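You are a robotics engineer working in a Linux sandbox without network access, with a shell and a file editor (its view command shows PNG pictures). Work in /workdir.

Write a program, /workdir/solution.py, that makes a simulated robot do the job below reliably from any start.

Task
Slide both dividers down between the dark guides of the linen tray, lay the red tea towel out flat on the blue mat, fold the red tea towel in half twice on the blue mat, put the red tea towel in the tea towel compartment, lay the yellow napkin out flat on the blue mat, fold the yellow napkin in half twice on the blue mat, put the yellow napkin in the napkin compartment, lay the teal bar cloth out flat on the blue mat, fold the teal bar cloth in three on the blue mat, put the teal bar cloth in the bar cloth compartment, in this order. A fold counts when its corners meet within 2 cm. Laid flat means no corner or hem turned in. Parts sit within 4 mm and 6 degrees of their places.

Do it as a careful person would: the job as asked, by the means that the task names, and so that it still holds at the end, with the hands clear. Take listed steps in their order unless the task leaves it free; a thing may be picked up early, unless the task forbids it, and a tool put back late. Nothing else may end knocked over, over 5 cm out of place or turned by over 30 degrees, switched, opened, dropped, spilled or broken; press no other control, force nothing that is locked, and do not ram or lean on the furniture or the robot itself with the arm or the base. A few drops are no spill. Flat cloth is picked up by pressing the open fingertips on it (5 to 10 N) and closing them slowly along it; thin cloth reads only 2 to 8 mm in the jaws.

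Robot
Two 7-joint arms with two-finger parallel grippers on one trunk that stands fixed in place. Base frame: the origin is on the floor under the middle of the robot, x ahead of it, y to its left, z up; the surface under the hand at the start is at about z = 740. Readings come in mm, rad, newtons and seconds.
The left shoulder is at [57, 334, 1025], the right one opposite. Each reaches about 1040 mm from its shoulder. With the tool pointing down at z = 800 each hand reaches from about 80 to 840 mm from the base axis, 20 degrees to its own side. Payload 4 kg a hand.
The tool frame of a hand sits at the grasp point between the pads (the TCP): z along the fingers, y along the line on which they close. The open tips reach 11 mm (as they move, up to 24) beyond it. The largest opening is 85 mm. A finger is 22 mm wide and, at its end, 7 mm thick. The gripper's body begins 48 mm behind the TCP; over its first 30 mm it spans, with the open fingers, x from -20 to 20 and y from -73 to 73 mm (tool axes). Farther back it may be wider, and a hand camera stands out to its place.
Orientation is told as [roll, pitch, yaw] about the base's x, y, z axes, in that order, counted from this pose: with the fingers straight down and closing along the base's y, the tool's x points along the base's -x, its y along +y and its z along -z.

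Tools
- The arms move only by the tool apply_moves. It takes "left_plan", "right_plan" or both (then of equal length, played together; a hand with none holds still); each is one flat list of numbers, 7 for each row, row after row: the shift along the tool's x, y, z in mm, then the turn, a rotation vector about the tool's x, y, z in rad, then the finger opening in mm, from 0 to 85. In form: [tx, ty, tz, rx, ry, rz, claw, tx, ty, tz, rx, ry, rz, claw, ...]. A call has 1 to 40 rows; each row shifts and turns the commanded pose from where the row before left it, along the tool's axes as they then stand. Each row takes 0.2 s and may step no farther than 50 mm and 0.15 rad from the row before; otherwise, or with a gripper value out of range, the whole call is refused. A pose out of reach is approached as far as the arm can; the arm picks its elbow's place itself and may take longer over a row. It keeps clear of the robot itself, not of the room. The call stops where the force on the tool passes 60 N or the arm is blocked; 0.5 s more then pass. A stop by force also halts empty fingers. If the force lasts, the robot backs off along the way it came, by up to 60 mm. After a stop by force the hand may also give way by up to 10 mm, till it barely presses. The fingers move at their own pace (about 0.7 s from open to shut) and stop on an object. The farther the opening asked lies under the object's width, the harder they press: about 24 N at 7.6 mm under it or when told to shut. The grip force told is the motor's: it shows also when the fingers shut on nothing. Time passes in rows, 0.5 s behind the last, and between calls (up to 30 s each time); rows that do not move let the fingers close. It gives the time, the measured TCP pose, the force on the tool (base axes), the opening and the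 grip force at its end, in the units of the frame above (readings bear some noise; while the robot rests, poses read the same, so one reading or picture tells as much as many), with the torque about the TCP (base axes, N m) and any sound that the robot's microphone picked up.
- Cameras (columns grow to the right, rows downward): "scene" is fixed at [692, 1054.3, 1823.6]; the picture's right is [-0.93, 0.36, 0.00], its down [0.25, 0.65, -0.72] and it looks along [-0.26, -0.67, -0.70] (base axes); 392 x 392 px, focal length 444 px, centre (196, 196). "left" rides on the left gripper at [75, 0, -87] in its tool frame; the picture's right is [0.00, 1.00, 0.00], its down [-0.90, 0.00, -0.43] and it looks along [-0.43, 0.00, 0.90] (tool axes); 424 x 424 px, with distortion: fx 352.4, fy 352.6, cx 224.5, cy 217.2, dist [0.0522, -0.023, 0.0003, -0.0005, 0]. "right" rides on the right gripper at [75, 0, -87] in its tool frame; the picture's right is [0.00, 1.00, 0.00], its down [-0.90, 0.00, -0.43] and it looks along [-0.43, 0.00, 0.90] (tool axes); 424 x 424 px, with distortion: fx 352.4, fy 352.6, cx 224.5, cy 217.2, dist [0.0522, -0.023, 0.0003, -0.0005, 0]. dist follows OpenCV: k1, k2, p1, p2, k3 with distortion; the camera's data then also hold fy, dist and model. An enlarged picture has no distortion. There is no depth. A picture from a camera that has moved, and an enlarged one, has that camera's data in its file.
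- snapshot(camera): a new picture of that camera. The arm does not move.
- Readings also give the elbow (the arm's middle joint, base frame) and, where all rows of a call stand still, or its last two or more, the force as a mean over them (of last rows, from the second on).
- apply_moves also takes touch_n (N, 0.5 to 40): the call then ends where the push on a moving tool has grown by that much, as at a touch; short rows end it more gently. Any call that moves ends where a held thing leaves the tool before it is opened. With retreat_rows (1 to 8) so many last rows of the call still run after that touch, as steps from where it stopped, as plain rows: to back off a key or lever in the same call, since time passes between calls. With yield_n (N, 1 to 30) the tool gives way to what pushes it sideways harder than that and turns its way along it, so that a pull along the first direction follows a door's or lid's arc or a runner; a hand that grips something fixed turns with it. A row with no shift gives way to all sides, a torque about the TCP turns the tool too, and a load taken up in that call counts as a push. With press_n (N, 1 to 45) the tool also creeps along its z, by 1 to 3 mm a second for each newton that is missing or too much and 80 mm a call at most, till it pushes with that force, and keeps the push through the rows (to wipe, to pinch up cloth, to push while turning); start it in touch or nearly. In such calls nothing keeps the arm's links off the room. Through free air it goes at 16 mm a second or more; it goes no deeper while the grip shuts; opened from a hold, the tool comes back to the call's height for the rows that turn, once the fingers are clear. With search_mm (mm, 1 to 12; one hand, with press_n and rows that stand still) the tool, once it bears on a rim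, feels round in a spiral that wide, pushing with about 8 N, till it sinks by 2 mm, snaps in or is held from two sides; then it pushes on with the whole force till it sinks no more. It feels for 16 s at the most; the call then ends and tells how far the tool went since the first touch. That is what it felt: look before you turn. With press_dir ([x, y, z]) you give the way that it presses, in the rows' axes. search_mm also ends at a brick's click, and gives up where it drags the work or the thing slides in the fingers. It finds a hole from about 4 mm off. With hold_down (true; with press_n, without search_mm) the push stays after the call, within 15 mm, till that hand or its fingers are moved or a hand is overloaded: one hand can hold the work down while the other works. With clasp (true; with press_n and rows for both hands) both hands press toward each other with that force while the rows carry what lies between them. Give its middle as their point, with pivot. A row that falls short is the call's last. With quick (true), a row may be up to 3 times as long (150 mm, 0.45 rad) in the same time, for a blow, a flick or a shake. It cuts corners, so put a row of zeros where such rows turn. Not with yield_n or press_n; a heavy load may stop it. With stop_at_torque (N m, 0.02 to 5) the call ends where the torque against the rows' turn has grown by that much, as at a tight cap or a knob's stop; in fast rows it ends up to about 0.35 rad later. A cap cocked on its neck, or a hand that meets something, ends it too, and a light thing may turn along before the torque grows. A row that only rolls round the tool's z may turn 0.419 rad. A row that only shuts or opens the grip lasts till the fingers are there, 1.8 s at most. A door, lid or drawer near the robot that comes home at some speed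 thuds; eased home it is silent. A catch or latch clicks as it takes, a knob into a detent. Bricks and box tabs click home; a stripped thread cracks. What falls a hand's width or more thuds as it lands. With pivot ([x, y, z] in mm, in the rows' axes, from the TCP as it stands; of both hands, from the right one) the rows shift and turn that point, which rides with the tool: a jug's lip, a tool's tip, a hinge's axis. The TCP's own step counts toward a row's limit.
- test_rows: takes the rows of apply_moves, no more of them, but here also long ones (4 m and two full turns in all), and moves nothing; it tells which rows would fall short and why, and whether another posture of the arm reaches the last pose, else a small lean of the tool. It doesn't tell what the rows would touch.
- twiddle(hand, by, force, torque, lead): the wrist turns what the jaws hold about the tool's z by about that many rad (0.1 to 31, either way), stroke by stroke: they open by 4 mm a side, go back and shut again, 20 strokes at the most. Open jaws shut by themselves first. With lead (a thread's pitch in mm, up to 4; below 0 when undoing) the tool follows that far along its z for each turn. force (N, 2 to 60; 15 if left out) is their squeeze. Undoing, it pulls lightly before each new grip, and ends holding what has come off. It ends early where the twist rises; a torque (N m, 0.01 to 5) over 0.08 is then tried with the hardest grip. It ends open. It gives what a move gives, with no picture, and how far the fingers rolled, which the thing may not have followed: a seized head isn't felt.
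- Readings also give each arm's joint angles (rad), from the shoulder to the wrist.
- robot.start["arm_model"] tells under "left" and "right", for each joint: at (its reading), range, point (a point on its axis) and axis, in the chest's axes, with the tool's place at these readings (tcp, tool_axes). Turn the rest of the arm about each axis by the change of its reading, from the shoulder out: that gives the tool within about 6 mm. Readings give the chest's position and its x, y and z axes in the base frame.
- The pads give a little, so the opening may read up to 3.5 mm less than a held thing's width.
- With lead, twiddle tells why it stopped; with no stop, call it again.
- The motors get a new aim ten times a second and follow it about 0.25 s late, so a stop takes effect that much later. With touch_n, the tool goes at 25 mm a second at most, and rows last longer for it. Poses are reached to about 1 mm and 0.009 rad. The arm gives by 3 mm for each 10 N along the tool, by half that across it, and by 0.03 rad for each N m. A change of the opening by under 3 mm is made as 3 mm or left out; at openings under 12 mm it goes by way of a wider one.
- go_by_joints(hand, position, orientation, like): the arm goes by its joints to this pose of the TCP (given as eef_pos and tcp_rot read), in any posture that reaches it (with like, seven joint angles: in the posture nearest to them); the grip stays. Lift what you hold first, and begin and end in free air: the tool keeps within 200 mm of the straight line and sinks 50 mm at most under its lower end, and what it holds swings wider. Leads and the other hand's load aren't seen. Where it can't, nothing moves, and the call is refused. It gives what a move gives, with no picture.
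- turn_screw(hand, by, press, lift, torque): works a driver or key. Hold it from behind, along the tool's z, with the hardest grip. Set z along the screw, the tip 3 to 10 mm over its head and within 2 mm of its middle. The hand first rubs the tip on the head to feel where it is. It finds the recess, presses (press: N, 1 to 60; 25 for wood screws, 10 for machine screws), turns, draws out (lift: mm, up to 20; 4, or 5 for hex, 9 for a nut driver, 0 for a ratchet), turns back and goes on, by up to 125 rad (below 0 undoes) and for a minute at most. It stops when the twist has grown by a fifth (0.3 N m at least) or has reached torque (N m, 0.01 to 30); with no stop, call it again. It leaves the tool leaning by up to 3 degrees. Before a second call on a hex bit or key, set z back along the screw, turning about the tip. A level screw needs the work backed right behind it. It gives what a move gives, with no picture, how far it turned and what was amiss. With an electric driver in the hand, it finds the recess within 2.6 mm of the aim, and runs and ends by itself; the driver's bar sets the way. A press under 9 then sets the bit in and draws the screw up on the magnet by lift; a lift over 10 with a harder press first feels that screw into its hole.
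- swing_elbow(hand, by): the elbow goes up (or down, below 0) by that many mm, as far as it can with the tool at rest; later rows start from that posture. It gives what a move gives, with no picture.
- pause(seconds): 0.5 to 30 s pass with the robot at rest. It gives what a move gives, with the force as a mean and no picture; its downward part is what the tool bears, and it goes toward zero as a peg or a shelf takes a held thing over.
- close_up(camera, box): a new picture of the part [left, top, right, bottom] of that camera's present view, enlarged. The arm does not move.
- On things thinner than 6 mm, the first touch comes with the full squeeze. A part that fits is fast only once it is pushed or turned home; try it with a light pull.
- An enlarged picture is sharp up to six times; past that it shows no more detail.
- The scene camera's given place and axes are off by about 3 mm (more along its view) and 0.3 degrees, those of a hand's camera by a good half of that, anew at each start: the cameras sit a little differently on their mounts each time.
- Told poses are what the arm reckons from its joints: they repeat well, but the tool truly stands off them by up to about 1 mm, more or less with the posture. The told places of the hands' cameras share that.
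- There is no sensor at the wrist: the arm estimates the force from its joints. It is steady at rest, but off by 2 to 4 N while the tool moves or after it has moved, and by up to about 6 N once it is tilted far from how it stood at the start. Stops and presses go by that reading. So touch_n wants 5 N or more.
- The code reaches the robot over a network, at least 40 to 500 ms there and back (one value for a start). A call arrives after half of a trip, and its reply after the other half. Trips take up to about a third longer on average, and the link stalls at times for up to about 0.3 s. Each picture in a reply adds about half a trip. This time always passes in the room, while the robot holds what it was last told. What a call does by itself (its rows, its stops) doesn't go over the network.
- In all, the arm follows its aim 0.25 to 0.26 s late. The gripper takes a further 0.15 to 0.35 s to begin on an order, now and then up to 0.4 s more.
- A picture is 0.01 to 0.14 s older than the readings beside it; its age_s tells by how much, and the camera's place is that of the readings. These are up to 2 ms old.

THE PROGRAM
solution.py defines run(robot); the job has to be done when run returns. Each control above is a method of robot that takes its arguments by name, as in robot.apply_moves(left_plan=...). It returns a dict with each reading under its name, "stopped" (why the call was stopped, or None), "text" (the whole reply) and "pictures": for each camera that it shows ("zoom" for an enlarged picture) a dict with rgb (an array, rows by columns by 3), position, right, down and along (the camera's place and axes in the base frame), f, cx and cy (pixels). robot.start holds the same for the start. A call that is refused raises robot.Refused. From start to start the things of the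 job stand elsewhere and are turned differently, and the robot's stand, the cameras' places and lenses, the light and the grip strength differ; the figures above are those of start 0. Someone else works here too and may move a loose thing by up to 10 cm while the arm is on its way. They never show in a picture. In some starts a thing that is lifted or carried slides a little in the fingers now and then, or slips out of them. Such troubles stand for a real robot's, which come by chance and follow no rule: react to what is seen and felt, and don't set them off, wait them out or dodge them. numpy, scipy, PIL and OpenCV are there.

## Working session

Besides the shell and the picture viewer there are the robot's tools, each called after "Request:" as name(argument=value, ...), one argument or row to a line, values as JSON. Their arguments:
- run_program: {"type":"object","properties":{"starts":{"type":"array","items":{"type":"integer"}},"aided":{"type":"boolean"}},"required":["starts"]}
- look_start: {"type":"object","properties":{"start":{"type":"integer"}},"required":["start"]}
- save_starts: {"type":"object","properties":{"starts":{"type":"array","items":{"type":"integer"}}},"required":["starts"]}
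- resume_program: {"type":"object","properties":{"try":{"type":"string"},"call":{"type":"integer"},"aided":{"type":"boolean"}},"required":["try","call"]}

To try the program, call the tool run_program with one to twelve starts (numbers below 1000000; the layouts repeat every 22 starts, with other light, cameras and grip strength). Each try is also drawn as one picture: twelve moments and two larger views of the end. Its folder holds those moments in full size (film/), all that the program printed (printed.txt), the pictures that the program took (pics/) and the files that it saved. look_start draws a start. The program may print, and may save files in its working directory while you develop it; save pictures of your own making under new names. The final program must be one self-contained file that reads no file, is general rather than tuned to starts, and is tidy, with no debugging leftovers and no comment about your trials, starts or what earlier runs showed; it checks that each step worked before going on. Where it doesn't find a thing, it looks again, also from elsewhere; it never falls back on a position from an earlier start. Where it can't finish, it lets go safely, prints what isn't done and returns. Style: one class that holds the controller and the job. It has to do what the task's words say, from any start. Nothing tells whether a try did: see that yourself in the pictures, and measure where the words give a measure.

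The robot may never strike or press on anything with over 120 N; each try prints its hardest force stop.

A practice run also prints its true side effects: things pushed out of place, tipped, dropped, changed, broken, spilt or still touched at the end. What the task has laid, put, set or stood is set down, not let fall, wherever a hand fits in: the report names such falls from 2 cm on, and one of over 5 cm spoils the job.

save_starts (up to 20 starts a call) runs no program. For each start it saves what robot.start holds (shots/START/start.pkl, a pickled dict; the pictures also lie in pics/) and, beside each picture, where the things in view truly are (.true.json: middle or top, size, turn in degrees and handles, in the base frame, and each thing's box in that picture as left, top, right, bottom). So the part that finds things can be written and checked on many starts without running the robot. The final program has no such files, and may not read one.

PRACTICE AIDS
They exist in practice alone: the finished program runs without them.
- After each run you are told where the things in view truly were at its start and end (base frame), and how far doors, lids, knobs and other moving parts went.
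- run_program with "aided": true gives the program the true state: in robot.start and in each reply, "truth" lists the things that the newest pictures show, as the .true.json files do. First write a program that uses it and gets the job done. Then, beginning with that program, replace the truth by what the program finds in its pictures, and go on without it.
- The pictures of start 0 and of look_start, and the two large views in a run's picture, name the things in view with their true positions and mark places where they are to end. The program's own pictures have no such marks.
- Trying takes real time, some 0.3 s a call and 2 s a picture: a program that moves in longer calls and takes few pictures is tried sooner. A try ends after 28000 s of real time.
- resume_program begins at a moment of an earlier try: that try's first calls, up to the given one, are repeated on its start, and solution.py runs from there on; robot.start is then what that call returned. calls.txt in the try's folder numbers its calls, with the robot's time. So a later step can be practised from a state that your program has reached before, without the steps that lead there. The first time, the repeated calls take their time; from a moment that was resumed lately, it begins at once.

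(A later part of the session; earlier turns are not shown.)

```bash
cd /workdir; cat dev/p4_cloth.py
```

```text
    # ------------------------------------------------------------------ handling cloth

    def work_fingers(self, hands, widths, draws, force):
        """Press the fingertips on the cloth and take them through the widths.

        A hand with a way in `draws` moves so that its finger on that side stays in its place."""
        for _ in range(3):
            now, first = self.poses(hands), min(self.width(hand) for hand in hands)
            path = [{hand: shifted(now[hand], [*draws.get(hand, np.zeros(2)) * (first - width) / 2, tip_rise(first) - tip_rise(width)])
                     for hand in hands} for width in widths]
            downward = {"press_dir": (-axes_of(*now.values())[2]).tolist()} if len(now) == 1 else {}
            if self.play(path, widths, press_n=force, **downward):
                return
            reached = min(self.width(hand) for hand in hands)
            widths = [reached] * 3 + [width for width in widths[:-1] if (width - reached) * (widths[-1] - reached) > 0] + widths[-1:]

    def pinch(self, poses, opening, draws={}, lift=(0, 0, 30), pile=0.0):
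        """Pinch the cloth at the given poses and raise it a little.  True if every hand has it.

        A hand that comes up empty tries again, with a wider bite, where its fingers met."""
        def at(height):
            return {hand: at_height(pose, self.level + height + pile * (height > 10) + 11 * np.sin(np.linalg.norm(pose[4:])) - tip_rise(opening))
                    for hand, pose in poses.items()}

        hands = list(poses)
        if not self.travel(eased(at(65), 20)[0], opening):
            return False
        for _ in range(3):
            if not self.move(at(32)):
                break
            self.move(at(7), step=5, touch_n=7)
            if any(self.pose(hand)[2] > pose[2] and self.force(hand)[2] > 4 for hand, pose in at(16).items()):
                break
            self.work_fingers(poses, [opening] * 5 + [*np.arange(opening - 5, 12, -5), 0, 0, 0], draws, 10)
            shut = {hand: at_height(pose, max(pose[2], self.level + 5)) for hand, pose in self.poses(hands).items()}
            self.move({hand: shifted(pose, lift) for hand, pose in shut.items()})
            if self.holds(hands):
                return True
            poses, opening, draws = {hand: shut[hand] for hand in hands if not self.holds([hand])}, min(opening + 8, 85), {}
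            self.grip.update(dict.fromkeys(poses, opening))
            self.move({**shut, **at(32)})
        return False

    def holds(self, hands):
        return all(self.width(hand) > 0.6 for hand in hands)

    def let_go(self, hands, opening=36.0):
        self.set_fingers(hands, opening)
        self.nudge(hands, [0, 0, 60], step=30)

    def give_up_hold(self, hands=HANDS):
        """Trail whatever the hands still hold down on the mat, and let go."""
        hands = sorted(hands, key=lambda hand: (self.holds([hand]), self.pose(hand)[2]))
        for hand in hands:
            pose = self.pose(hand)
            if hand == hands[-1] and self.holds([hand]):
                height = pose[2] - self.level
                toward = unit(self.mat - pose[:2]) * min(height, np.linalg.norm(self.mat - pose[:2]) + 60) * (height > 70)
                self.move(eased({hand: pose_at(pose[:2] + toward, self.level + 25, pose[3])})[0], step=30)
            self.set_fingers([hand], 50)
            self.nudge([hand], [0, 0, 30] - 50 * axes_of(self.pose(hand))[:, 2], step=30)
            self.move({hand: self.rest_pose(hand)})

    def plan_lay(self, holds, inward, span, landings, profile, face=1):
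        """A way to lift a cloth by two holds, keep them `span` apart and trail it down, with its cost.

        A hold is a spot and the direction in which the fingers close.  The cloth lies toward `inward`.
        The profile gives the way down as (distance to go, height, lean)."""
        drafts = []
        for (left, right), (trail, end, price) in itertools.product((holds, holds[::-1]), landings):
            line, centre = left[0] - right[0], (left[0] + right[0]) / 2
            outward = -face * np.sign(cross(line, inward)) * normal(line)
            turn = wrapped(bearing(trail) - bearing(outward))
            top, height = end - profile[0][0] * trail, profile[0][1]
            keys = [(centre, 0, 0, np.linalg.norm(line), 0, 20), (centre, 60, 0, span - 3, 0, 4),
                    ((2 * centre + top) / 3, max(height * 0.6, 80), 0.25, span - 3, 0, 1),
                    ((centre + 2 * top) / 3, height * 0.9, 0.65, span - 3, 0, 1), (top, height, 1, span - 3, 0, 1)]
            keys += [(end - back * trail, z, 1, span, lean, 1 if back else 8) for back, z, lean in profile]
            for yaws in itertools.product(yaws_across("left", *left), yaws_across("right", *right)):
                stations = [({hand: pose_at(middle + SIDE[hand] * apart / 2 * heading(bearing(line) + turn * share),
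                                            self.level + z, yaw + turn * share, lean * trail)
                              for hand, yaw in zip(HANDS, yaws)}, rocking) for middle, z, share, apart, lean, rocking in keys]
                drafts.append((stations, price + 0.1 * abs(turn)))
        return best_way(drafts)

    def line_of_hands(self):
        return self.pose("left")[:2] - self.pose("right")[:2]

    def tension(self):
        return (self.force("right") - self.force("left"))[:2] @ unit(self.line_of_hands()) / 2

    def stretch(self, longest):
        """Part the hands till the cloth between them is just taut; gives by how much they have parted."""
        line = self.line_of_hands()
        for _ in range(3):
            room = longest - np.linalg.norm(self.line_of_hands())
            parted = {hand: shifted(self.pose(hand), SIDE[hand] * room / 2 * unit(line)) for hand in HANDS}
            if room < 5 or self.move(parted, step=5, touch_n=5) or self.tension() > 1.8 or not self.holds(HANDS):
                break
        return self.line_of_hands() - line - (1.5 * np.clip(self.tension(), 0, 14) + 2) * unit(line)

    # ------------------------------------------------------------------ spreading
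    # The cloth is hung up by a pinch in its middle.  A corner that hangs out is taken flat between the
    # pads, and the free hand runs down its hem to the next corner.  So no corner gets a crease.

    def work_place(self):
        return np.array([self.mat[0], np.clip(0, self.mat[1] - 110, self.mat[1] + 20)])

    def is_free(self, spot):
        """Whether fingers can come down on a spot: on the table or in a compartment, and clear of the divider rest."""
        along, across = (spot - self.tray[:2]) @ box_axes(self.tray)[:2, :2]
        if abs(across) < INSIDE[1] / 2 - 40 and abs(along) < INSIDE[0] / 2 - 40:
            return np.abs(along - np.array(SLOTS)).min() > 40
        return spot[0] > self.mat[0] - MAT_SIZE[0] / 2 - 5 and all(
            depth_in(box, spot) < -28 for box in self.obstacles + [footprint(self.tray, TRAY)])

    def find_cloth(self, colour):
        """The shape of a cloth, wherever it lies."""
        for middle in self.sightings(lambda pic, places: patch_of(pic, colour, places, self.level + 10)[0]):
            hand = "left" if middle[1] > -100 else "right"
            for _ in range(2):
                self.travel(self.view_poses([hand], middle, 10), 85)
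                shape = self.shape_in([self.picture(hand)], colour, middle)
                if shape is None or shape["whole"]:
                    break
                middle = shape["middle"]
            if shape is not None:
                return shape
        raise Stuck(f"the {CLOTHS[colour]['name']} is not to be seen")

    def hang_up(self, shape, colour):
        """Pinch a cloth off its middle, so that one corner hangs lowest, and hold it up over the mat.

        Gives the hand that has it, or None."""
        outline, diagonal, drafts = shape["outline"], np.hypot(*CLOTHS[colour]["size"]), []
        offsets = (outline[::12] - shape["middle"]) * self.random.uniform(0.3, 0.5, (len(outline[::12]), 1))
        spots = shape["middle"] + offsets
        merits = np.array([min(depth_in(outline, spot), 30.) * self.is_free(spot) for spot in spots])
        merits += (merits > 12) * np.linalg.norm(offsets, axis=1) / 2
        for index in [*np.argsort(-merits)[:3], np.argmin(spots[:, 0] + 1000 * (merits <= 12))]:
            for hand, across in itertools.product(HANDS, (AHEAD, LEFTWARD)):
                for yaw in yaws_across(hand, spots[index], across) if merits[index] > 8 else ():
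                    stations = [(pose_at(spots[index], self.level, yaw), 20), (pose_at(spots[index], self.level + 60, yaw), 20),
                                (pose_at((3 * spots[index] + self.work_place()) / 4, self.level + 0.8 * diagonal, yaw), 1),
                                (pose_at(self.work_place(), self.level + min(diagonal, 420), SIDE[hand] * 0.85 * np.pi), 1)]
                    drafts.append(([({hand: pose}, rocking) for pose, rocking in stations], 0.3 * (hand == "right") - merits[index] / 100))
        way, _ = best_way(drafts, 6)
        if way is None:
            raise Stuck(f"the {CLOTHS[colour]['name']} is out of reach")
        (hand,) = way[0]
        self.travel({OTHER[hand]: self.rest_pose(OTHER[hand])})
        return hand if self.pinch(way[0], 44, pile=14) and self.move(*way[2:], step=35) and self.holds([hand]) else None

    def side_view(self, hand, colour, azimuth):
        """Look from the side at a cloth that hangs low over the mat.

        Gives the camera's place; for each downward tip of the outline, the lines of sight to it and
        to its edges; and a test that tells which places the cloth may fill."""
        axis, out = self.work_place(), heading(azimuth)
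        pose = pose_at(axis, self.level + 75, azimuth + SIDE[hand] * np.pi, 0.77 * out)
        self.move(eased({hand: shifted(pose, np.r_[265 * out, 118] - axes_of(pose) @ CAMERA)})[0], grip=85)
        pic = self.picture(hand)
        eye, places = pic["position"], grid((0, self.level + 60), (160, 120))
        xy, z = axis + places[..., :1] * normal(out), places[..., 1]
        behind = lifted(pic, xy, np.minimum(z, eye[2] - 1)[..., None], self.level)
        tint, seen = sample(pic, xy, z)
        seen &= np.linalg.norm(behind - xy, axis=-1) < 750
        maybe, sure = colour_masks(tint, colour)
        hides_mat = self.on_mat(behind, -6) & (tint[..., :2] @ MAT_TINT < 0.55 * MAT_TINT @ MAT_TINT)
        labels, _ = ndimage.label(ndimage.binary_opening(seen & (hides_mat | maybe & (distance_to(sure) < 24)), np.ones((2, 2))))
        parts = np.flatnonzero(np.bincount(labels[sure])[1:] > 40) + 1
        inner, tips = ndimage.binary_erosion(seen, iterations=3), []
        for label in parts:
            outline = outline_of(labels == label, places)
            heights = outline[:, 1] + 1e-6 * np.arange(len(outline))
            for index in np.flatnonzero(heights == ndimage.minimum_filter1d(heights, 31, mode="wrap")):
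                tip, *edges = points = outline[(index + np.array([0, -26, 26])) % len(outline)]
                if inner[tuple(np.round(tip - places[0, 0]).astype(int))] and cross(*(edges - tip)) < 60:
                    tips.append(np.c_[axis + points[:, :1] * normal(out), points[:, 1]] - eye)

        def may_fill(points):
            hits = eye + (points - eye) * ((axis - eye[:2]) @ out) / ((points - eye)[:, :2] @ out)[:, None]
            cells = np.c_[(hits[:, :2] - axis) @ normal(out), hits[:, 2]] - places[0, 0]
            return ndimage.map_coordinates(np.isin(labels, parts) | ~seen, cells.T, order=0, cval=1)

        self.hook("view", eye, tips)
        return eye, sorted(tips, key=lambda sights: sights[0, 2])[:5], may_fill

    def corner_holds(self, hand, colour):
        """The ways to take a corner of the cloth that hangs from the other hand.

        Each tells the holder's yaw that turns the corner's edge to this hand, the spot to take as seen from the
        holder, the hand's roll, the slant of the far hem, a cost, and what share of the fingers may meet cloth."""
        side, holder = SIDE[hand], self.pose(OTHER[hand])
        azimuths = sorted(side * np.array([0.75, 1.3, 1.85]), key=lambda azimuth: abs(azimuth - bearing(self.pose(hand)[4:])))
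        eyes, tips, tests = zip(*[self.side_view(hand, colour, azimuth) for azimuth in azimuths])
        lowest = min([eye[2] + found[0][0, 2] for eye, found in zip(eyes, tips) if found], default=0)
        for sights in itertools.product(*tips):
            tip, miss = meeting_point(eyes, [sight[0] for sight in sights])
            if miss > 4 or tip[2] < self.level + 8:
                continue
            hems, misfit = hems_at(tip, eyes, sights)
            for near, far in (hems, hems[::-1]):
                face, spot = np.cross(near, far), tip + 13 * near + 14 * far
                out = unit(normal(face[:2])) * np.sign(normal(face[:2]) @ (near - far)[:2])
                x, y, _ = axes_of(pose_at(spot, 0, bearing(out) + np.pi, 1.5 * out)).T
                roll = np.clip(np.arctan((face @ x) / (face @ y)), -0.6, 0.6)
                jaws = spot + (JAWS + [0, 0, 12]) @ axes_of(pose_at(spot, 0, bearing(out) + np.pi + roll, 1.5 * out)).T
                risk = np.all([may_fill(jaws) for may_fill in tests], 0).mean()
                cost = miss / 10 + 2 * misfit + 0.7 * far[2] + face[2] ** 2 + (tip[2] - lowest) / 60 + max(0, (holder[:2] - tip[:2]) @ out) / 80
                self.hook("tip", tip, miss, misfit, cost, risk, wrapped(side * 1.35 - bearing(out)))
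                for turn in wrapped(side * 1.35 - bearing(out)) + np.array([0, 2, -2]) * np.pi:
                    if wrist_room(OTHER[hand], shifted(holder, [0, 0, 0, turn])) > 0.25:
                        yield dict(yaw=holder[3] + turn, spot=spun(spot - holder[:3], turn), roll=roll, slant=np.arcsin(far[2]),
                                   cost=cost + 0.05 * abs(turn), risk=risk + 0.1 * (abs(turn) > 0.9))

    def turn_holder(self, holder, z, yaw, rise=0.0):
        """Hold the cloth at a height and a yaw, leaning so that the hand can still go up by `rise`, and let it settle."""
        self.move({holder: at_height(eased({holder: pose_at(self.work_place(), z + rise, yaw)})[0][holder], z)}, step=20)
        self.set_fingers([holder], *[0] * 6)

    def choose_corner(self, hand, colour):
        """Turn the hanging cloth till a corner shows that the fingers can reach freely.

        Gives the best way to take a tip, marked as sure if it is such a corner; None if no tip shows."""
        holder, options, yaws = OTHER[hand], [], []
        for _ in range(5):
            now = self.pose(holder)
            eye, tips, _ = self.side_view(hand, colour, SIDE[hand] * 0.75)
            rise = self.level + 60 - eye[2] - tips[0][0, 2] if tips else -90
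            if abs(rise) < 20 or now[2] + rise < self.level + 130:
                break
            self.turn_holder(holder, now[2] + rise, now[3], 80)
        for look in range(4):
            if yaws:
                unseen = [option for option in options if np.abs(wrapped(option["yaw"] - np.array(yaws))).min() > 0.4]
                if look > 1 and options and min([option["cost"] for option in unseen], default=2) > 1.5:
                    break
                unseen.append(dict(cost=1.9, yaw=SIDE[holder] * (0.2 * np.pi + (abs(yaws[-1]) + 0.9) % (1.5 * np.pi))))
                self.turn_holder(holder, self.pose(holder)[2], min(unseen, key=lambda option: option["cost"])["yaw"], 80)
            if not self.holds([holder]):
                return None
            yaws.append(self.pose(holder)[3])
            options = [option for option in options if abs(wrapped(option["yaw"] - yaws[-1])) > 0.4] + list(self.corner_holds(hand, colour))
            options.sort(key=lambda option: option["cost"] + 3 * option["risk"])
            for option in options:
                if option["risk"] < 0.12 + 0.05 * look and option["cost"] + 3 * option["risk"] < 1.45 + 0.1 * look:
                    return dict(option, sure=True)
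        return dict(options[0], sure=False) if options else None

    def take_tip(self, hand, colour, hold):
        """Take a tip of the cloth that the other hand holds up.  True if the hand has it."""
        holder, out = OTHER[hand], heading(SIDE[hand] * 1.35)
        self.hook("choice", hold)
        pose = pose_at(self.work_place() + hold["spot"][:2], self.level + 150, SIDE[hand] * (1.35 + np.pi) + hold["roll"], 1.5 * out)
        self.move({hand: shifted(pose, [*190 * out, 40])}, grip=38)
        self.turn_holder(holder, pose[2] - hold["spot"][2], hold["yaw"])
        pose[:3], ahead = self.pose(holder)[:3] + hold["spot"], axes_of(pose)[:, 2]
        self.move({hand: shifted(pose, -70 * ahead)}, {hand: shifted(pose, (12 if hold["sure"] else 20) * ahead)}, step=28)
        self.hook("at tip", hand)
        self.set_fingers([hand], 0)
        if not self.holds([hand]):
            self.move({hand: shifted(pose, -150 * ahead)})
        return self.holds([hand])

    def holds_one_layer(self, hand, colour):
        return self.holds([hand]) and self.width(hand) < CLOTHS[colour]["thickness"] + 0.3

    def tracing(self, hand, top, down, back):
        """The level pose of a hand at the hem that hangs from the other one."""
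        lean = np.clip(np.arctan2(down, back), 1.1, 1.38) if down > 150 else 1.38
        return {hand: pose_at(top[:2] + [0, SIDE[hand] * back], top[2] - down, SIDE[hand] * OUTWARD, (0, SIDE[hand] * lean))}

    def presenting(self, hand, colour, lean):
        """The pose from which a hand lets a cloth hang by its corner, with a hem toward the other hand."""
        z = self.level + np.hypot(*CLOTHS[colour]["size"]) + 20
        return eased({hand: pose_at(self.work_place(), z, SIDE[hand] * np.pi / 2, (0, SIDE[hand] * min(lean, 1.2)))}, 5)[0]

    def present(self, holder, colour, lean):
        """Let the cloth hang from one hand, with the other one open and ready beside it."""
        self.grip[OTHER[holder]] = 40
        self.move({**self.presenting(holder, colour, lean), **self.tracing(OTHER[holder], self.presenting(holder, colour, 0)[holder], 100, 190)}, step=30)
        self.set_fingers([holder], *[0] * 5)

    def hand_over(self, hand, colour):
        """Raise the hand that has a corner, rolling it with the cloth while the other one swings round and lets go."""
        other, side = OTHER[hand], SIDE[hand]
        low, high, top = self.pose(hand), self.pose(other), self.presenting(hand, colour, 0)[hand]
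        way = []
        for share in (1 / 3, 2 / 3, 1):
            pose = low + share * (pose_at(top, top[2], top[3] + side * (np.pi - 2.1), (0, side * 1.4)) - low)
            apart = min(np.linalg.norm(high[:3] - low[:3]) * (1 - 0.25 * share), 330 - 130 * share)
            swung = pose[:3] + [-apart * np.sin(2.1 * share), -35 * side * share, apart * np.cos(2.1 * share)]
            way.append(eased({hand: pose, other: np.r_[swung, high[3:]]})[0])
        if not self.move(*way, step=30):
            return False
        self.set_fingers([other], 50)
        self.nudge([other], [0, -side * 120, 30])
        return self.holds([hand])

    def trace_hem(self, hand, colour, lengths, held, lean):
        """Run loose jaws down the hem from the other hand, which has `held` of it, and take the next corner.

        Whether the hem is still between the pads is felt by shutting them.  They back away from it till they
        lose it, and so learn where to take it near its edge.  Gives which of the lengths it has, or None."""
        holder, gap = OTHER[hand], CLOTHS[colour]["thickness"] + 7
        self.present(holder, colour, lean)
        top = self.pose(holder)

        def at(along, back):
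            return self.tracing(hand, top, np.sqrt(along ** 2 - back ** 2), back)

        def slide(*stations):
            path = [self.poses([hand])] + self.path_through(stations, 18)
            self.play(path + path[-1:] * 4, [gap] * (len(path) + 3) + [0])
            self.hook("slid", hand)
            return self.holds([hand]) and self.width(hand) < gap - 2

        def slide_from_top(end, back):
            self.move(self.tracing(hand, top, top[2] - self.pose(hand)[2], 170), self.tracing(hand, top, 30, 90), grip=40)
            self.move(at(30, -4), step=20)
            self.hook("enter", hand)
            way = [at(end - 50, back - 14), at(end, back - 14)] * (back > 20)
            return slide(at(end - 100, min(back, 0)), *way, at(end - 50, back - 14 * (back > 20)), at(end, back))

        length, end, back = lengths[0], lengths[0] - held - 18, 6
        if not (self.holds([holder]) and slide_from_top(end, back)):
            return None
        if lengths[-1] > length and slide(at(end + lengths[-1] - length, 20)):
            length, end, back = lengths[-1], end + lengths[-1] - length, 20
        if self.holds([hand]) or slide_from_top(end, back):
            while back < 140 and slide(at(end - 50, back), at(end, back + 14)):
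                back += 14
        return length if any(slide_from_top(end, back - margin) and self.holds_one_layer(hand, colour) for margin in (5, 16)) else None

    def lay_out(self, tracer, colour, slant):
        """Draw the hem between the hands level and taut, trail the cloth down on the mat and let go.

        The hands lean far out at first, so that the pull goes through the very hem.  Then they tilt forward:
        as the hem goes slack, it falls away from the cloth.  The first corner lands as it lies in the jaws."""
        holder, now, (width, depth) = OTHER[tracer], self.poses(), CLOTHS[colour]["size"]
        span, room = np.linalg.norm(now[holder][:3] - now[tracer][:3]), max(MAT_SIZE[1] - width - 40, 0) / 2
        end = self.mat + [depth - 176, np.clip(60 - self.mat[1], 0, room)]
        cramped = {"left": 0, "right": np.interp(end[1] - width / 2 - footprint(self.tray, TRAY)[:, 1].max(), [80, 200], [0.45, 0])}
        wide = {holder: 1.45, tracer: max(slant, 0) + 0.5}
        low = {holder: 1.45, tracer: 0.45 - cramped[tracer]}
        aside = SIDE[holder] * (np.pi / 2 + 0.85 * np.clip(slant, 0, 0.9))
        landing = np.r_[aside + SIDE[holder] * np.pi / 2, (1 - cramped[holder]) * heading(aside)]

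        def station(to_go, z, span, tilt, leans, swing=np.pi / 2, landed=0.0):
            half = span / 2 * np.array([0, SIDE[holder] * np.sin(swing), np.cos(swing)])
            poses = {hand: shifted(tilted(pose_at(end - [to_go, 0], self.level + z, SIDE[hand] * yaw, (0, SIDE[hand] * leans[hand])), tilt), way * half)
                     for hand, yaw, way in ((holder, np.pi / 2, 1), (tracer, OUTWARD, -1))}
            poses[holder][3:] += landed * (landing - poses[holder][3:])
            return eased(poses)[0]

        def taut():
            return np.linalg.norm(self.line_of_hands() + self.stretch(width - 5))

        height = (now[holder][2] + now[tracer][2]) / 2 - self.level
        if not self.move(station(depth / 2, height + 10, span - 8, 0, {holder: 1.3, tracer: 1.3}, 0.8),
                         station(depth / 2, depth + 30, span - 8, 0, wide), step=30):
            return False
        span = taut()
        self.hook("taut", span)
        if not (self.holds(HANDS) and self.move(station(depth / 2 + 30, depth + 30, span, 0.8, wide), station(depth + 35, depth + 20, span - 2, 0.8, low), step=30)):
            return False
        span = taut()
        self.hook("taut", span)
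        way = [station(to_go, 18 + share * (depth - 36), span + 5 * landed, 0.7, low, landed=landed)
               for to_go, share, landed in ((depth + 20, 1, 0), (0.66 * depth + 28, 0.66, 0.4), (0.33 * depth + 30, 0.3, 0.8), (25, 0.04, 1), (0, 0, 1))]
        if not (self.holds(HANDS) and self.move(*way, step=30)):
            return False
        self.hook("down")
        self.set_fingers(HANDS, 21)
        drawn = shifted(self.pose(holder), [34, SIDE[holder] * (28 - 45 * cramped[holder]), 8])
        self.move({**station(-52, 16, span, 0.5, low, landed=1), holder: drawn},
                  {**station(-58, 80, span, 0.3, low, landed=1), holder: shifted(drawn, [0, 0, 70])}, step=20)
        return True

    def open_in_air(self, shape, colour):
        """Take a cloth up, get hold of both ends of a long hem and lay it down by these.

        A hold that proves not to be on a corner still serves to hang the cloth anew, with another tip lowest."""
        holder = self.hang_up(shape, colour)
        for _ in range(4):
            hold = holder and self.choose_corner(OTHER[holder], colour)
            if hold is None:
                return False
            if not self.take_tip(OTHER[holder], colour, hold):
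                continue
            lengths, slant = sorted(set(CLOTHS[colour]["size"])), hold["slant"]
            sure = hold["sure"] and self.holds_one_layer(OTHER[holder], colour)
            while True:
                holder, length = OTHER[holder], None
                if not self.hand_over(holder, colour):
                    return False
                for lean, held in ((0.55, 26), (0.25, 46)) * sure:
                    length = self.trace_hem(OTHER[holder], colour, lengths, held, slant + lean)
                    if length is not None or not self.holds([holder]):
                        break
                if length is None or not self.holds(HANDS):
                    break
                if length == lengths[-1]:
                    return self.lay_out(OTHER[holder], colour, slant)
                lengths, slant = lengths[1:], 0
            if not self.holds([holder]):
                return False
            self.present(holder, colour, 0)
            self.turn_holder(holder, self.pose(holder)[2], SIDE[holder] * 0.85 * np.pi, 80)
        return False
```

```bash
cd /workdir; cat dev/p5_fold.py dev/p6_flow.py
```

```text
    # ------------------------------------------------------------------ folding

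    @staticmethod
    def facing(quad, way):
        """A figure's corners, beginning with the two of the side that lies farthest along a way."""
        return np.roll(quad, -np.argmax((quad + np.roll(quad, -1, 0)) @ way), 0)

    def lift_in_half(self, quad, trail):
        """Lift a cloth by its middle line and trail it down doubled, with the fold toward `trail`."""
        quad = self.facing(quad, trail)
        middles = (quad[[0, 1]] + quad[[3, 2]]) / 2
        along, width = unit(middles[1] - middles[0]), np.linalg.norm(middles[1] - middles[0])
        depth = np.linalg.norm(quad[0] + quad[1] - quad[2] - quad[3]) / 4
        opening = self.variant.get("opening", 42)
        hang = depth - opening / 2
        middle = self.mat + [70 + depth / 2 - MAT_SIZE[0] / 2, min(MAT_SIZE[1] / 2 - width / 2 - 10, 50)]
        middles = middles + self.variant.get("offset", 0) * trail
        way, _ = self.plan_lay([(spot, normal(along)) for spot in middles + [13 * along, -13 * along]], -trail, width - 27,
                               [(trail, middle + (depth / 2 - 22) * trail, 0)],
                               self.variant.get("profile", lambda hang: [(hang + 85, hang + 30, 0), (hang + 60, hang - 10, 0.1), (hang, hang - 16, 0.2), (hang / 2, hang / 2 - 5, 0.3), (0, 10, 0.4)])(hang))
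        if way and self.pinch(way[0], opening) and self.move(*way[2:6]) and self.hook("hung", "left") and self.move(*way[5:], step=25):
            self.hook("laid", "left")
            self.let_go(HANDS, 24)
        else:
            self.give_up_hold(HANDS)

    def ends_of(self, quad, out, spine):
        """A strip's corners: the end toward `out`, then the other, each with its corner at the spine first."""
        quad = self.facing(quad, out)
        return quad[[0, 1, 3, 2]] if (quad[0] - quad[1]) @ spine > 0 else quad[[1, 0, 2, 3]]

    def scoop(self, hand, ends, inset, least, opening, bite, rock):
        """Take a strip's end flat between the pads, `inset` from its open side.  True if they stay `least` apart.

        The other hand lifts the strip by its spine, so that the lower finger can slide under every layer."""
        def under(aside, reach, height=1.5, width=opening):
            spot = ends[1] + aside * across - reach * out
            pose = pose_at(spot, self.level + height + 6, yaws_across(hand, spot, out)[0], 1.03 * out)
            return shifted(pose, width / 2 * np.r_[-np.cos(1.03) * out, np.sin(1.03)] + tip_rise(width) * axes_of(pose)[:, 2])

        helper, breadth, depth, back, lift = OTHER[hand], np.linalg.norm(ends[0] - ends[1]), 28, 68, 42
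        out, across = unit(ends[0] + ends[1] - ends[2] - ends[3]), unit(ends[0] - ends[1])
        spot = ends[0] + back * unit(ends[2] - ends[0]) - (bite / 2 - 7) * across
        yaw = max(yaws_across(helper, spot, normal(out)), key=lambda yaw: heading(yaw) @ out)
        hold = eased({helper: pose_at(spot, self.level + 20, yaw, -0.15 * out + rock * across)}, 20)[0][helper]
        self.travel({hand: under(breadth + 18, -70, 90), **eased({helper: at_height(hold, self.level + 70)})[0]}, opening)
        if not self.pinch({helper: hold}, bite, {helper: -across}, [*-6 * across, lift, 0, *-0.2 * out - rock * across]):
            self.let_go([helper])
            return False
        self.move({hand: under(breadth + 18, -10, 20)}, {hand: under(breadth + 18, depth)}, step=30)
        self.hook("lift")
        self.move({hand: under(inset, depth)}, step=12)
        self.hook("in")
        self.nudge([helper], [*20 * across, 6 - lift], step=20)
        self.play([{hand: under(inset, depth, 2.5, opening * share)} for share in (1, 1, 0.75, 0.5, 0.25, 0, 0, 0)], 0)
        self.set_fingers([helper], bite)
        self.move(*[{helper: shifted(self.pose(helper), [*-away * out, up])} for away, up in ((20, 50), (120, 140))])
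        self.hook("held", hand)
        if self.width(hand) >= least:
            return True
        self.play([{hand: under(inset, depth, 2.5, opening * share)} for share in (0, 0, 0.25, 0.5, 0.75, 1, 1)], opening)
        self.move({hand: under(inset, -30, 4)}, {hand: under(inset, -60, 80)}, step=20)
        return False

    def fold_end_over(self, colour, quad, spine):
        """Take a strip's left end over onto its right end."""
        ends = self.ends_of(quad, LEFTWARD, spine)
        if not self.scoop("left", ends, inset=36, least=1.0, opening=56, bite=42, rock=0.1):
            return
        self.move(self.view_poses(["right"], ends[2:].mean(0), 30, 280), grip=85)
        shape = self.shape_in([self.picture("right")], colour, quad.mean(0))
        if shape is None:
            return self.give_up_hold(["left"])
        ends, start = self.ends_of(quad_of(shape["outline"])[0], LEFTWARD, spine), self.pose("left")
        back = unit(ends[1] - ends[3])
        held = 28
        end = start[:2] - ((start[:2] - ends[3]) @ back - held) * back
        self.hook("ends", ends, held, end)
        self.move({"right": self.rest_pose("right")})
        half = np.linalg.norm(end - start[:2]) / 2
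        keys = [(0.08, 0.3 * half + 10, 0.75), (0.3, 0.76 * half + 9, 0.3), (0.6, 0.76 * half + 9, 0), (0.85, 0.4 * half + 18, -0.3), (1, 18, -0.4)]
        way = [eased({"left": pose_at(start[:2] + share * (end - start[:2]), self.level + z, start[3], lean * back)})[0] for share, z, lean in keys]
        if self.move(*way, step=28):
            self.hook("end")
            return self.let_go(["left"], 50)
        self.give_up_hold(["left"])

    def fold_in_three(self, quad, forth):
        """Pinch a cloth a third of the way in and lay that line on the far hem, so that its three leaves zigzag."""
        quad = self.facing(quad, forth)
        far, near = quad[:2], quad[[3, 2]]
        along = unit(far[1] - far[0])
        forth, drafts = -normal(along), []
        keys = [(1 / 3, 0, 0, 20), (0.54, 48, 0, 4), (0.66, 58, 0.1, 2), (0.8, 46, 0.3, 2), (0.89, 20, 0.4, 4)]
        for hands in itertools.permutations(HANDS):
            for yaws in itertools.product(*[yaws_across(hand, spot, forth) for hand, spot in zip(hands, near)]):
                drafts.append(([({hand: pose_at(spot, self.level + z, yaw, lean * forth)
                                  for hand, spot, yaw in zip(hands, near + share * (far - near) + [15 * along, -15 * along], yaws)}, rocking)
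                                for share, z, lean, rocking in keys], 0))
        way, _ = best_way(drafts)
        if way and self.pinch(way[0], 56, dict.fromkeys(HANDS, forth), [*8 * forth, 25]) and self.move(*way[1:], step=20):
            self.hook("end")
            self.let_go(HANDS, 30)
        else:
            self.give_up_hold(HANDS)

    # ------------------------------------------------------------------ putting away

    def slide(self, quad, by):
        """Slide a folded cloth along the mat under the left hand's fingertips."""
        front = self.facing(quad, by)[:2]
        spot = front.mean(0) - 30 * unit(by)
        pose = pose_at(spot, self.level + 70, yaws_across("left", spot, front[1] - front[0])[0])
        self.travel({"left": pose}, 60)
        self.move({"left": at_height(pose, self.level + 30)})
        self.move({"left": at_height(pose, self.level + 8)}, step=5, touch_n=6)
        self.set_fingers(["left"], *[60] * 5, press_n=5)
        self.nudge(["left"], by, step=12, press_n=5)
        self.nudge(["left"], [0, 0, 60], step=30)

    def compartment(self, colour):
        return self.tray[:2] + np.mean(CLOTHS[colour]["compartment"]) * heading(self.tray[3])

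    def carry(self, colour, quad, spine):
        """Take a folded cloth by its open end and trail it into its compartment.  True if it was set down there.

        The hand leans as it did in taking it: so the leaves land as they lay."""
        ends, inset = self.ends_of(quad, -LEFTWARD, spine), 46
        if not self.scoop("right", ends, inset, least=2.6, opening=56, bite=46, rock=0.2):
            return False
        self.move({"left": self.rest_pose("left")})
        edge, far = (ends[k + 1] + inset * unit(ends[k] - ends[k + 1]) for k in (0, 2))
        start, out, length = self.pose("right"), unit(edge - far), np.linalg.norm(edge - far)
        hang, floor, drafts = length - 24, self.level + 6, []
        last_lean = np.interp(270 - hang, [40, 60, 80, 100, 125, 150], [0, 0.3, 0.5, 0.63, 0.88, 1])
        for turn in (0, np.pi, -np.pi):
            trail = -normal(heading(wrapped(self.tray[3], np.pi) + turn))
            first = self.compartment(colour) + (edge - quad.mean(0)) @ normal(out) * normal(trail) - 130 * trail
            yaw = start[3] + turn + wrapped(bearing(trail) - bearing(out) - turn)
            stations = [pose_at(start[:2] - 0.2 * hang * out, self.level + 0.5 * hang, start[3], out),
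                        pose_at(start[:2] - 0.6 * hang * out, floor + hang + 60, start[3], 0.7 * out)]
            stations += [pose_at(first + along * trail, floor + z, yaw, lean * trail) for along, z, lean in
                         ((25, hang + 60, 0.7), (32, hang + 10, 1.03), (hang / 2 + 20, hang / 2 + 15, 1.03),
                          (hang - 20, 50, min(last_lean + 0.3, 1.03)), (hang, 15, last_lean))]
            drafts.append(([({"right": pose}, 0.6) for pose in stations], 0.1 * abs(turn)))
        way, _ = best_way(drafts)
        if not (way and self.move(*way[:3], step=30) and self.move(*way[3:], step=25) and self.holds(["right"])):
            self.give_up_hold(["right"])
            return False
        self.hook("end", "right")
        self.let_go(["right"], 40)
        return True

    def carry_strip(self, colour, quad):
        """Squeeze a long, narrow pad across near both its ends, and set it down in its compartment.  True if it was set down there."""
        def holding(middle, along, z):
            return {hand: pose_at(middle + SIDE[hand] * 66 * along, self.level + z, SIDE[hand] * OUTWARD + bearing(along) - np.pi / 2,
                                  SIDE[hand] * leans[hand] * along) for hand in HANDS}

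        quad = self.facing(quad, LEFTWARD)
        start = quad.mean(0), unit(quad[:2].mean(0) - quad[2:].mean(0))
        goal = self.compartment(colour), normal(heading(wrapped(self.tray[3], np.pi)))
        leans = {"left": 0.05, "right": 0.05}
        while leans["left"] < 0.8 and max(faults(holding(*goal, z)).max() for z in (10, 110)) > 0:
            leans["left"] += 0.05
        if not self.pinch(holding(*start, 0), 85, pile=22):
            self.let_go(HANDS, 85)
            return False
        if not (self.move(*[eased(holding(*place, 110))[0] for place in (start, goal)], step=30)
                and self.move(holding(*goal, 22), step=15) and self.holds(HANDS)):
            self.give_up_hold()
            return False
        self.hook("end", "right")
        self.set_fingers(HANDS, 68)
        self.nudge(HANDS, [0, 0, 90], step=20)
        return True

    def hook(self, tag, *what):
        return True

    # ------------------------------------------------------------------ the job

    def flat_quad(self, shape, size, leeway):
        """The corners of a cloth that lies flat on the mat, else None."""
        quad, misfit = quad_of(shape["outline"])
        sides = np.sort(np.linalg.norm(quad - np.roll(quad, 1, 0), axis=1))
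        blunt = max(np.linalg.norm(shape["outline"] - corner, axis=1).min() for corner in quad)
        flaws = [abs(1 - shape["area"] / size.prod()) / 0.055, misfit / 15, blunt / 11, np.abs(np.repeat(np.sort(size), 2) - sides).max() / 24]
        return quad if max(flaws) < 1 + leeway and self.on_mat(quad, 3).all() else None

    def folded_quad(self, shape, size, leeway):
        """The corners of a folded cloth whose leaves lie square on each other, else None."""
        quad, misfit = quad_of(shape["outline"])
        excess = np.sort(cv2.minAreaRect(shape["outline"].astype(np.float32))[1]) - np.sort(size)
        flaws = [abs(1 - shape["area"] / size.prod()) / 0.25, misfit / 30, np.abs(excess).max() / 32]
        return quad if max(flaws) < 1 + leeway else None

    def is_put_away(self, colour, size):
        """Whether the folded cloth lies squarely on the floor of its compartment."""
        middle = self.compartment(colour)
        self.travel(self.view_poses(["right"], middle, 50, 260), 85)
        places = grid(middle, 220)
        tint, seen = sample(self.picture("right"), places, self.level + 14)
        patch = distance_to(distance_to(ndimage.binary_opening(colour_masks(tint, colour)[1] & seen, iterations=2)) > 20) > 20
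        if not patch.any():
            return False
        points = places[main_part(patch, patch)]
        inside = (points - self.tray[:2]) @ box_axes(self.tray)[:2, :2]
        low, high = CLOTHS[colour]["compartment"]
        beyond = max(low - inside[:, 0].min(), inside[:, 0].max() - high, np.abs(inside[:, 1]).max() - INSIDE[1] / 2)
        excess = np.sort(cv2.minAreaRect(points.astype(np.float32))[1]) - np.sort(size)
        self.hook("put", beyond, excess, len(points) / size.prod())
        return beyond < 12 and np.abs(excess).max() < 50

    def put_away(self, colour, quad, size):
        """Take the folded cloth a step toward its compartment.  True once it lies there."""
        if self.tray_has_moved():
            self.find_tray()
        if CLOTHS[colour]["leaves"] == 3:
            return self.carry_strip(colour, quad) and self.is_put_away(colour, size)
        room = self.facing(quad, -LEFTWARD)[:2, 1].mean() - footprint(self.tray, TRAY)[:, 1].max()
        if room < 160:
            self.slide(quad, (178 - room) * LEFTWARD)
            return False
        return self.carry(colour, quad, AHEAD) and self.is_put_away(colour, size)

    def do_cloth(self, colour):
        """Spread a cloth, fold it and put it away.

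        After each step, its outline on the mat tells whether the step is done, or can be tried again.
        If it shows neither, the work on this cloth begins anew."""
        whole = np.array(CLOTHS[colour]["size"])
        if CLOTHS[colour]["leaves"] == 3:
            steps = [(whole, lambda quad: self.fold_in_three(quad, AHEAD))]
            folded = whole / [1, 3]
        else:
            steps = [(whole, lambda quad: self.lift_in_half(quad, AHEAD)), (whole / [1, 2], lambda quad: self.fold_end_over(colour, quad, AHEAD))]
            folded = whole / 2
        steps.append((folded, lambda quad: self.put_away(colour, quad, folded)))
        shape = None
        for attempt in range(12):
            if not self.open_in_air(shape or self.find_cloth(colour), colour):
                self.give_up_hold()
            stages = [0]
            for _ in range(9):
                shape = self.look_at_mat(colour)
                matches = [(stage, (self.folded_quad if stage else self.flat_quad)(shape, steps[stage][0], 0.05 * attempt))
                           for stage in stages if shape and shape["whole"]]
                stage, quad = next((match for match in matches if match[1] is not None), (0, None))
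                self.hook("stage", stage, quad)
                if quad is None:
                    break
                if steps[stage][1](quad):
                    return
                stages, shape = range(stage, min(stage + 2, len(steps))), None
            for hand in HANDS:
                self.travel({hand: self.rest_pose(hand)}, 85)
                self.take_posture(hand)
        raise Stuck(f"the {CLOTHS[colour]['name']} does not come out neat")

    def set_up(self):
        for hand in HANDS:
            self.take_posture(hand)
        self.find_mat()
        self.find_tray()

    def run(self):
        steps = [("finding the mat and the tray", self.set_up, ())]
        steps += [(f"fitting divider {number}", self.fit_divider, (slot,)) for number, slot in enumerate(SLOTS, 1)]
        steps += [(f"folding and putting away the {cloth['name']}", self.do_cloth, (colour,)) for colour, cloth in CLOTHS.items()]
        try:
            while steps:
                steps[0][1](*steps[0][2])
                steps.pop(0)
        except (Stuck, self.robot.Refused) as trouble:
            print(f"Stopped: {trouble}.  Not done: {'; '.join(name for name, _, _ in steps)}.")
            self.give_up_hold()
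        else:
            self.travel({hand: self.rest_pose(hand) for hand in HANDS}, 85)
            print("The dividers are in, and the three cloths lie folded in their compartments.")


def run(robot):
    LinenJob(robot).run()
```

```bash
cd /workdir; cat dev/dbg.py
```

```text
"""Logging wrapper around the job class (development only)."""
import os, time, pickle, traceback, functools
import numpy as np
import job
from job import *
np.set_printoptions(precision=2, suppress=True, linewidth=200)
def short(v):
        if 'outline' in v: return f"<shape area {v['area']} whole {v['whole']} mid {np.round(v['middle'])}>"
        if 'rgb' in v: return '<pic>'
        return '{' + ', '.join(f'{k}: {short(x)}' for k, x in v.items()) + '}'
    if isinstance(v, (list, tuple)): return '[' + ', '.join(short(x) for x in v[:8]) + ']'
    if isinstance(v, (float, np.floating)): return f'{v:.2f}'
    return str(v)
class Spy:
    def __init__(s, robot, owner): s._r = robot; s._o = owner; s.start = robot.start; s.Refused = robot.Refused; s.calls = 0
    def __getattr__(s, name):
        f = getattr(s._r, name)
        def call(**kw):
            s.calls += 1
            try: r = f(**kw)
            except s.Refused as e:
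                s._o.log('REFUSED', name, e); raise
            if r.get('pictures') and r.get('truth'): s._o.truth = r['truth']
            if name not in ('snapshot', 'close_up'):
                notes = [l[:170] for l in r['text'].split('\n') if not l.startswith(('left_', 'right_', 'time_s', 'chest', 'every row')) and 'joints allow' not in l]
                n = max([len(kw.get(h + '_plan', [])) // 7 for h in HANDS])
                hs = [h for h in HANDS if h + '_plan' in kw or kw.get('hand') == h]
                st = [f"{h[0]}{np.round(r[h + '_eef_pos']).astype(int)} w{r[h + '_gripper_width']} F{np.round(r[h + '_force'], 1)} j{np.round(r[h + '_joint angles'], 1)}" for h in hs if h + '_eef_pos' in r]
                if 'time_s' in r: s._o.now = r['time_s']
                s._o.log('    .', name[:5], n, {k: v for k, v in kw.items() if k in ('touch_n', 'press_n', 'quick', 'yield_n', 'search_mm')} or '', *st, *notes)
            return r
        return call
TRACE = "choose_corner take_tip do_cloth is_put_away hang_up take_corner hand_over trace_hem lay_out open_in_air find_cloth scoop lift_in_half fold_end_over fold_in_three carry_strip slide carry find_mat fetch drag_out lay_by_two stretch pinch look_at_mat spread fold fold_over give_up_hold put_away fit_divider tray_at dividers_in take_divider stand_divider turn_on_edge slide_in is_seated tray_has_moved".split()
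class Debug(LinenJob):
    def __init__(s, robot):
        s.t0 = time.time(); s.now = 0; s.truth = robot.start.get('truth'); s.nshot = 0; s.depth = 0; s.stack = []
        super().__init__(Spy(robot, s))
        for name in dir(LinenJob):
            if name in TRACE: setattr(s, name, s.traced(name, getattr(s, name)))
    def traced(s, name, f):
        def g(*a, **k):
            s.log('>', name, *[short(x[0] if isinstance(x, list) and x and isinstance(x[0], dict) else x) for x in a]); s.stack.append(name)
            try: r = f(*a, **k)
            finally: s.stack.pop()
            if name == 'look_at_mat' and r:
                s.log('  T', s.true(a[0], True))
                with open(f'look{s.nshot:03d}.pkl', 'wb') as fh: pickle.dump(dict(colour=a[0], shape={k: v for k, v in r.items() if k != 'pic'}, truth=s.true(a[0]), level=s.level, mat=s.mat, shots=(s.nshot - 1, s.nshot)), fh)
            if name == 'look_at_mat' and r:
                q, m = quad_of(r['outline']); s.log('  Q', np.round(q).astype(int).tolist(), 'sides', np.round(np.linalg.norm(q - np.roll(q, 1, 0), axis=1)), 'misfit %.1f' % m, 'blunt', np.array([np.linalg.norm(r['outline'] - c, axis=1).min() for c in q]).round(1))
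            elif r is not None: s.log('<', name, short(r))
            return r
        return g
    def true(s, name, brief=False):
        r = [t for t in s.truth or [] if name in t['name']]
        if not r: return None
        return (r[0].get('lies_open'), r[0].get('top_z'), np.array(r[0]['own_corners']).astype(int).tolist()) if brief else r[0]
    def log(s, *a):
        with open('log.txt', 'a') as f: print(f"[{getattr(getattr(s, 'robot', None), 'calls', 0):3d} {s.now:5.0f} {time.time() - s.t0:4.0f}]", *a, file=f)
    def develop(s, pic, camera):
        out = super().develop(pic, camera); s.nshot += 1
        with open(f"shot{s.nshot:03d}_{s.stack[-1] if s.stack else ''}.pkl", 'wb') as f:
            pickle.dump(dict(pic={k: v for k, v in out.items() if k != 'tint'}, truth=s.truth, level=s.level, mat=s.mat, pose={h: s.pose(h) for h in HANDS}), f)
        return out
def start_number(): return int(os.getcwd().split('start')[-1].split('_')[0])
def guarded(c, f):
    try: f()
    except Exception as e:
        c.log('EXC', traceback.format_exc()); print('EXC', repr(e))

def save_state(c):
    with open('state.pkl', 'wb') as f: pickle.dump({k: getattr(c, k) for k in ('mat', 'mat_turn', 'level', 'mount', 'tray', 'obstacles')}, f)
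def load_state(c, run):
    c.__dict__.update({k: v for k, v in pickle.load(open(f'/workdir/runs/{run}/state.pkl', 'rb')).items() if k != 'tray_in_scene'}); c.tray_as_shown = c.tray

def peek(c, tag, cams):
    import cv2
    ims = []
    for cam in cams:
        r = c.robot.snapshot(camera=cam); ims.append(cv2.resize(r['pictures'][cam]['rgb'], (424, 424)))
    c.npeek = getattr(c, 'npeek', 0) + 1
    if len(cams) == 1 and cams[0] in HANDS:
        p = r['pictures'][cams[0]]; u = np.array([p['right'][2], p['down'][2]])
        if np.linalg.norm(u) > .45: ims = [np.ascontiguousarray(np.rot90(ims[0], int(np.round(np.arctan2(u[0], -u[1]) / (np.pi / 2)))))]
    im = np.clip(np.vstack(ims) * 1.3, 0, 255).astype(np.uint8); cv2.putText(im, tag, (5, 20), 0, .7, (255, 255, 255), 2)
    cv2.imwrite(f'peek{c.npeek:02d}.png', im[..., ::-1])

def zoom(c, hand, P, tag, half=55, yaw=None, lean=0.5, height=60):
    """Close look at point P from a slant."""
    import cv2
    yaw = SIDE[hand] * OUTWARD if yaw is None else yaw
    cam = -heading(yaw)
    pose = pose_at(np.asarray(P[:2]) + cam * 75, c.level + height, yaw, lean * cam)
    c.travel(eased({hand: pose})[0], 85)
    r = c.robot.snapshot(camera=hand); pic = r['pictures'][hand]
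    u = project(pic, np.array([P[0], P[1], c.level + 5.]))
    s = half * pic['f'] / np.linalg.norm(pic['position'] - [P[0], P[1], c.level])
    M = np.array([[2 * s / 424, 0, u[0] - s], [0, 2 * s / 424, u[1] - s]])
    im = cv2.warpAffine(pic['rgb'], M, (424, 424), flags=cv2.WARP_INVERSE_MAP | cv2.INTER_CUBIC)
    c.npeek = getattr(c, 'npeek', 0) + 1
    im = np.clip(im * 1.3, 0, 255).astype(np.uint8); cv2.putText(im, tag, (5, 25), 0, .9, (255, 255, 255), 2)
    cv2.imwrite(f'peek{c.npeek:02d}.png', im[..., ::-1])
def corners(c, colour, cam='scene'):
    c.robot.snapshot(camera=cam); return np.array(c.true(colour)['own_corners'])
def shear(q):
    a = q[1] - q[0] + q[2] - q[3]; b = q[3] - q[0] + q[2] - q[1]; return np.degrees(np.arcsin(unit(a[:2]) @ unit(b[:2])))
def report(c, colour, tag):
    s = c.look_at_mat(colour); T = c.true(colour); P = np.array(T['own_corners']); q = quad_of(s['outline'])[0]
    d = np.linalg.norm(P[:, None, :2] - P[None, :, :2], axis=2)
    c.log('RES', tag, P.astype(int).tolist(), 'top', T['top_z'], 'open', T['lies_open'], 'shear %.1f' % shear(q) if T['lies_open'] > .7 else np.sort(d + 999 * np.eye(4), 1)[:, 0].round() if T['lies_open'] > .4 else d.max().round())
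    return q
def pk(c, colour, tag, cams=HANDS): peek(c, tag, cams); c.log('PK', tag, c.true(colour, True), c.width('left'), c.width('right'))
X, Y = np.array([1., 0]), np.array([0, 1.])
def truth_setup(c, robot):
    def rect(t): return cv2.boxPoints((tuple(t['centre'][:2]), tuple(t['size'][:2]), t['yaw']))
    T = {t['name']: t for t in robot.start['truth']}
    c.obstacles = [rect(T[k]) for k in ('divider rest',) if k in T] + [rect(t) for t in robot.start['truth'] if t['name'] == 'bamboo divider']
    for h in HANDS: c.take_posture(h)
    c.find_mat(); c.tray = c.tray_as_shown = np.r_[c.mat + [85, -420], 764, 0, 0, 0]; save_state(c)
def final(c, colour):
    c.travel(c.view_poses(['right'], c.compartment(colour), 30, 200), 85); pk(c, colour, 'view', ['right'])
    P = np.array(c.true(colour)['own_corners']); c.log('RES put', P.astype(int).tolist(), np.linalg.norm(P[:, None, :2] - P[None, :, :2], axis=2).max().round(), np.linalg.norm(P[:, None] - P[None], axis=2).max().round())
def hooks(c, colour, tags):
    def hook(tag):
        step = c.stack[0] if c.stack else ''
        if (step, tag) in tags or tag in tags: pk(c, colour, step[:5] + ' ' + tag, ['right' if step == 'carry' else 'left'])
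        return True
    c.hook = hook

def local(c, hand):
    P = np.array(c.true(c.colour)['own_corners']); p = c.pose(hand); L = (P - p[:3]) @ axes_of(p); k = np.linalg.norm(L, axis=1).argmin()
    return f"{hand[0]} w{c.width(hand)} c{k} {np.round(L[k]).astype(int).tolist()}"
def air_hooks(c, colour, peeks=('at tip', 'enter', 'down')):
    c.colour = colour
    def hook(tag, *a):
        if tag == 'view':
            with open(f'view{c.nshot:03d}.pkl', 'wb') as f: pickle.dump(a, f)
        elif tag == 'tip':
            P = np.array(c.true(colour)['own_corners']); k = np.linalg.norm(P - a[0], axis=1).argmin()
            c.log('RES tip', a[0].round(), 'c%d' % k, 'err', (a[0] - P[k]).round(), 'miss %.1f mf %.2f cost %.2f risk %.2f turn %.2f' % a[1:], 'z', np.sort(P[:, 2]).round())
        elif tag == 'choice': c.log('RES', tag, *[short(x) for x in a])
        elif tag == 'taut': peek(c, tag, HANDS); c.log('RES taut', short(a[0]), *[local(c, h) for h in HANDS])
        elif tag in ('at tip', 'slid', 'enter', 'over', 'down'):
            cam = a[0] if a else 'scene'
            if tag in peeks: peek(c, tag, [cam])
            elif tag == 'slid':
                c.log('RES slid', c.width(cam), round(c.pose(cam)[1] - c.pose(OTHER[cam])[1])); return True
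            else: return True
            c.log('RES', tag, *[local(c, h) for h in (HANDS if tag in ('down', 'over') else [OTHER[cam]] if tag == 'enter' else [cam])], c.true(colour, True))
        return True
    c.hook = hook


class TimeUp(Exception): pass
def flow_hooks(c, limit, peeks=('at tip', 'down', 'in', 'end')):
    """Hooks for whole-flow batches; no new spreading attempt begins after the limit."""
    def spread_of(P, pairs=False):
        d = np.linalg.norm(P[:, None, :2] - P[None, :, :2], axis=2)
        return np.sort(d + 999 * np.eye(4), 1)[:, 0].round() if pairs else d.max().round()
    def hook(tag, *a):
        colour = c.colour
        if tag == 'view':
            with open(f'view{c.nshot:03d}.pkl', 'wb') as f: pickle.dump(a, f)
        elif tag == 'tip':
            P = np.array(c.true(colour)['own_corners']); k = np.linalg.norm(P - a[0], axis=1).argmin()
            c.log('tip', a[0].round(), 'c%d' % k, 'err', (a[0] - P[k]).round(), 'miss %.1f mf %.2f cost %.2f risk %.2f turn %.2f' % a[1:], 'z', np.sort(P[:, 2]).round())
        elif tag == 'choice': c.log('RES', tag, *[short(x) for x in a])
        elif tag == 'taut': c.log('RES taut', short(a[0]))
        elif tag == 'slid': c.log('slid', c.width(a[0]), round(c.pose(a[0])[1] - c.pose(OTHER[a[0]])[1]))
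        elif tag == 'ends': c.log('RES ends', *[short(np.round(x).astype(int).tolist()) for x in a], c.true(colour, True))
        elif tag == 'held': c.log('RES held', a[0], c.width(a[0]), c.reading[a[0] + '_grasp_force'])
        elif tag == 'put':
            P = np.array(c.true(colour)['own_corners']); c.log('RES put', colour, *[short(x) for x in a], c.true(colour, True), 'spread', spread_of(P))
        elif tag == 'stage':
            T = c.true(colour); P = np.array(T['own_corners']) if T else np.zeros((4, 3))
            c.log('RES stage', colour, a[0] if a[1] is not None else 'none', c.true(colour, True), 'pairs', spread_of(P, True), 'spread', spread_of(P))
        if tag in peeks and c.truth is not None:
            step = c.stack[-1] if tag != 'in' else c.stack[-2]
            cams = [a[0]] if a else HANDS if tag == 'down' else ['right' if step == 'carry' else 'left']
            for cam in cams: peek(c, f'{step[:7]} {tag}', [cam])
            c.log('PK', c.npeek, step, tag, *[local(c, h) for h in cams], c.true(colour, True))
        return True
    c.hook = hook
    inner, do = c.open_in_air, c.do_cloth
    def open_in_air(shape, colour):
        if c.now > limit: raise TimeUp
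        return inner(shape, colour)
    def do_cloth(colour):
        c.colour = colour; return do(colour)
    c.open_in_air, c.do_cloth = open_in_air, do_cloth
```

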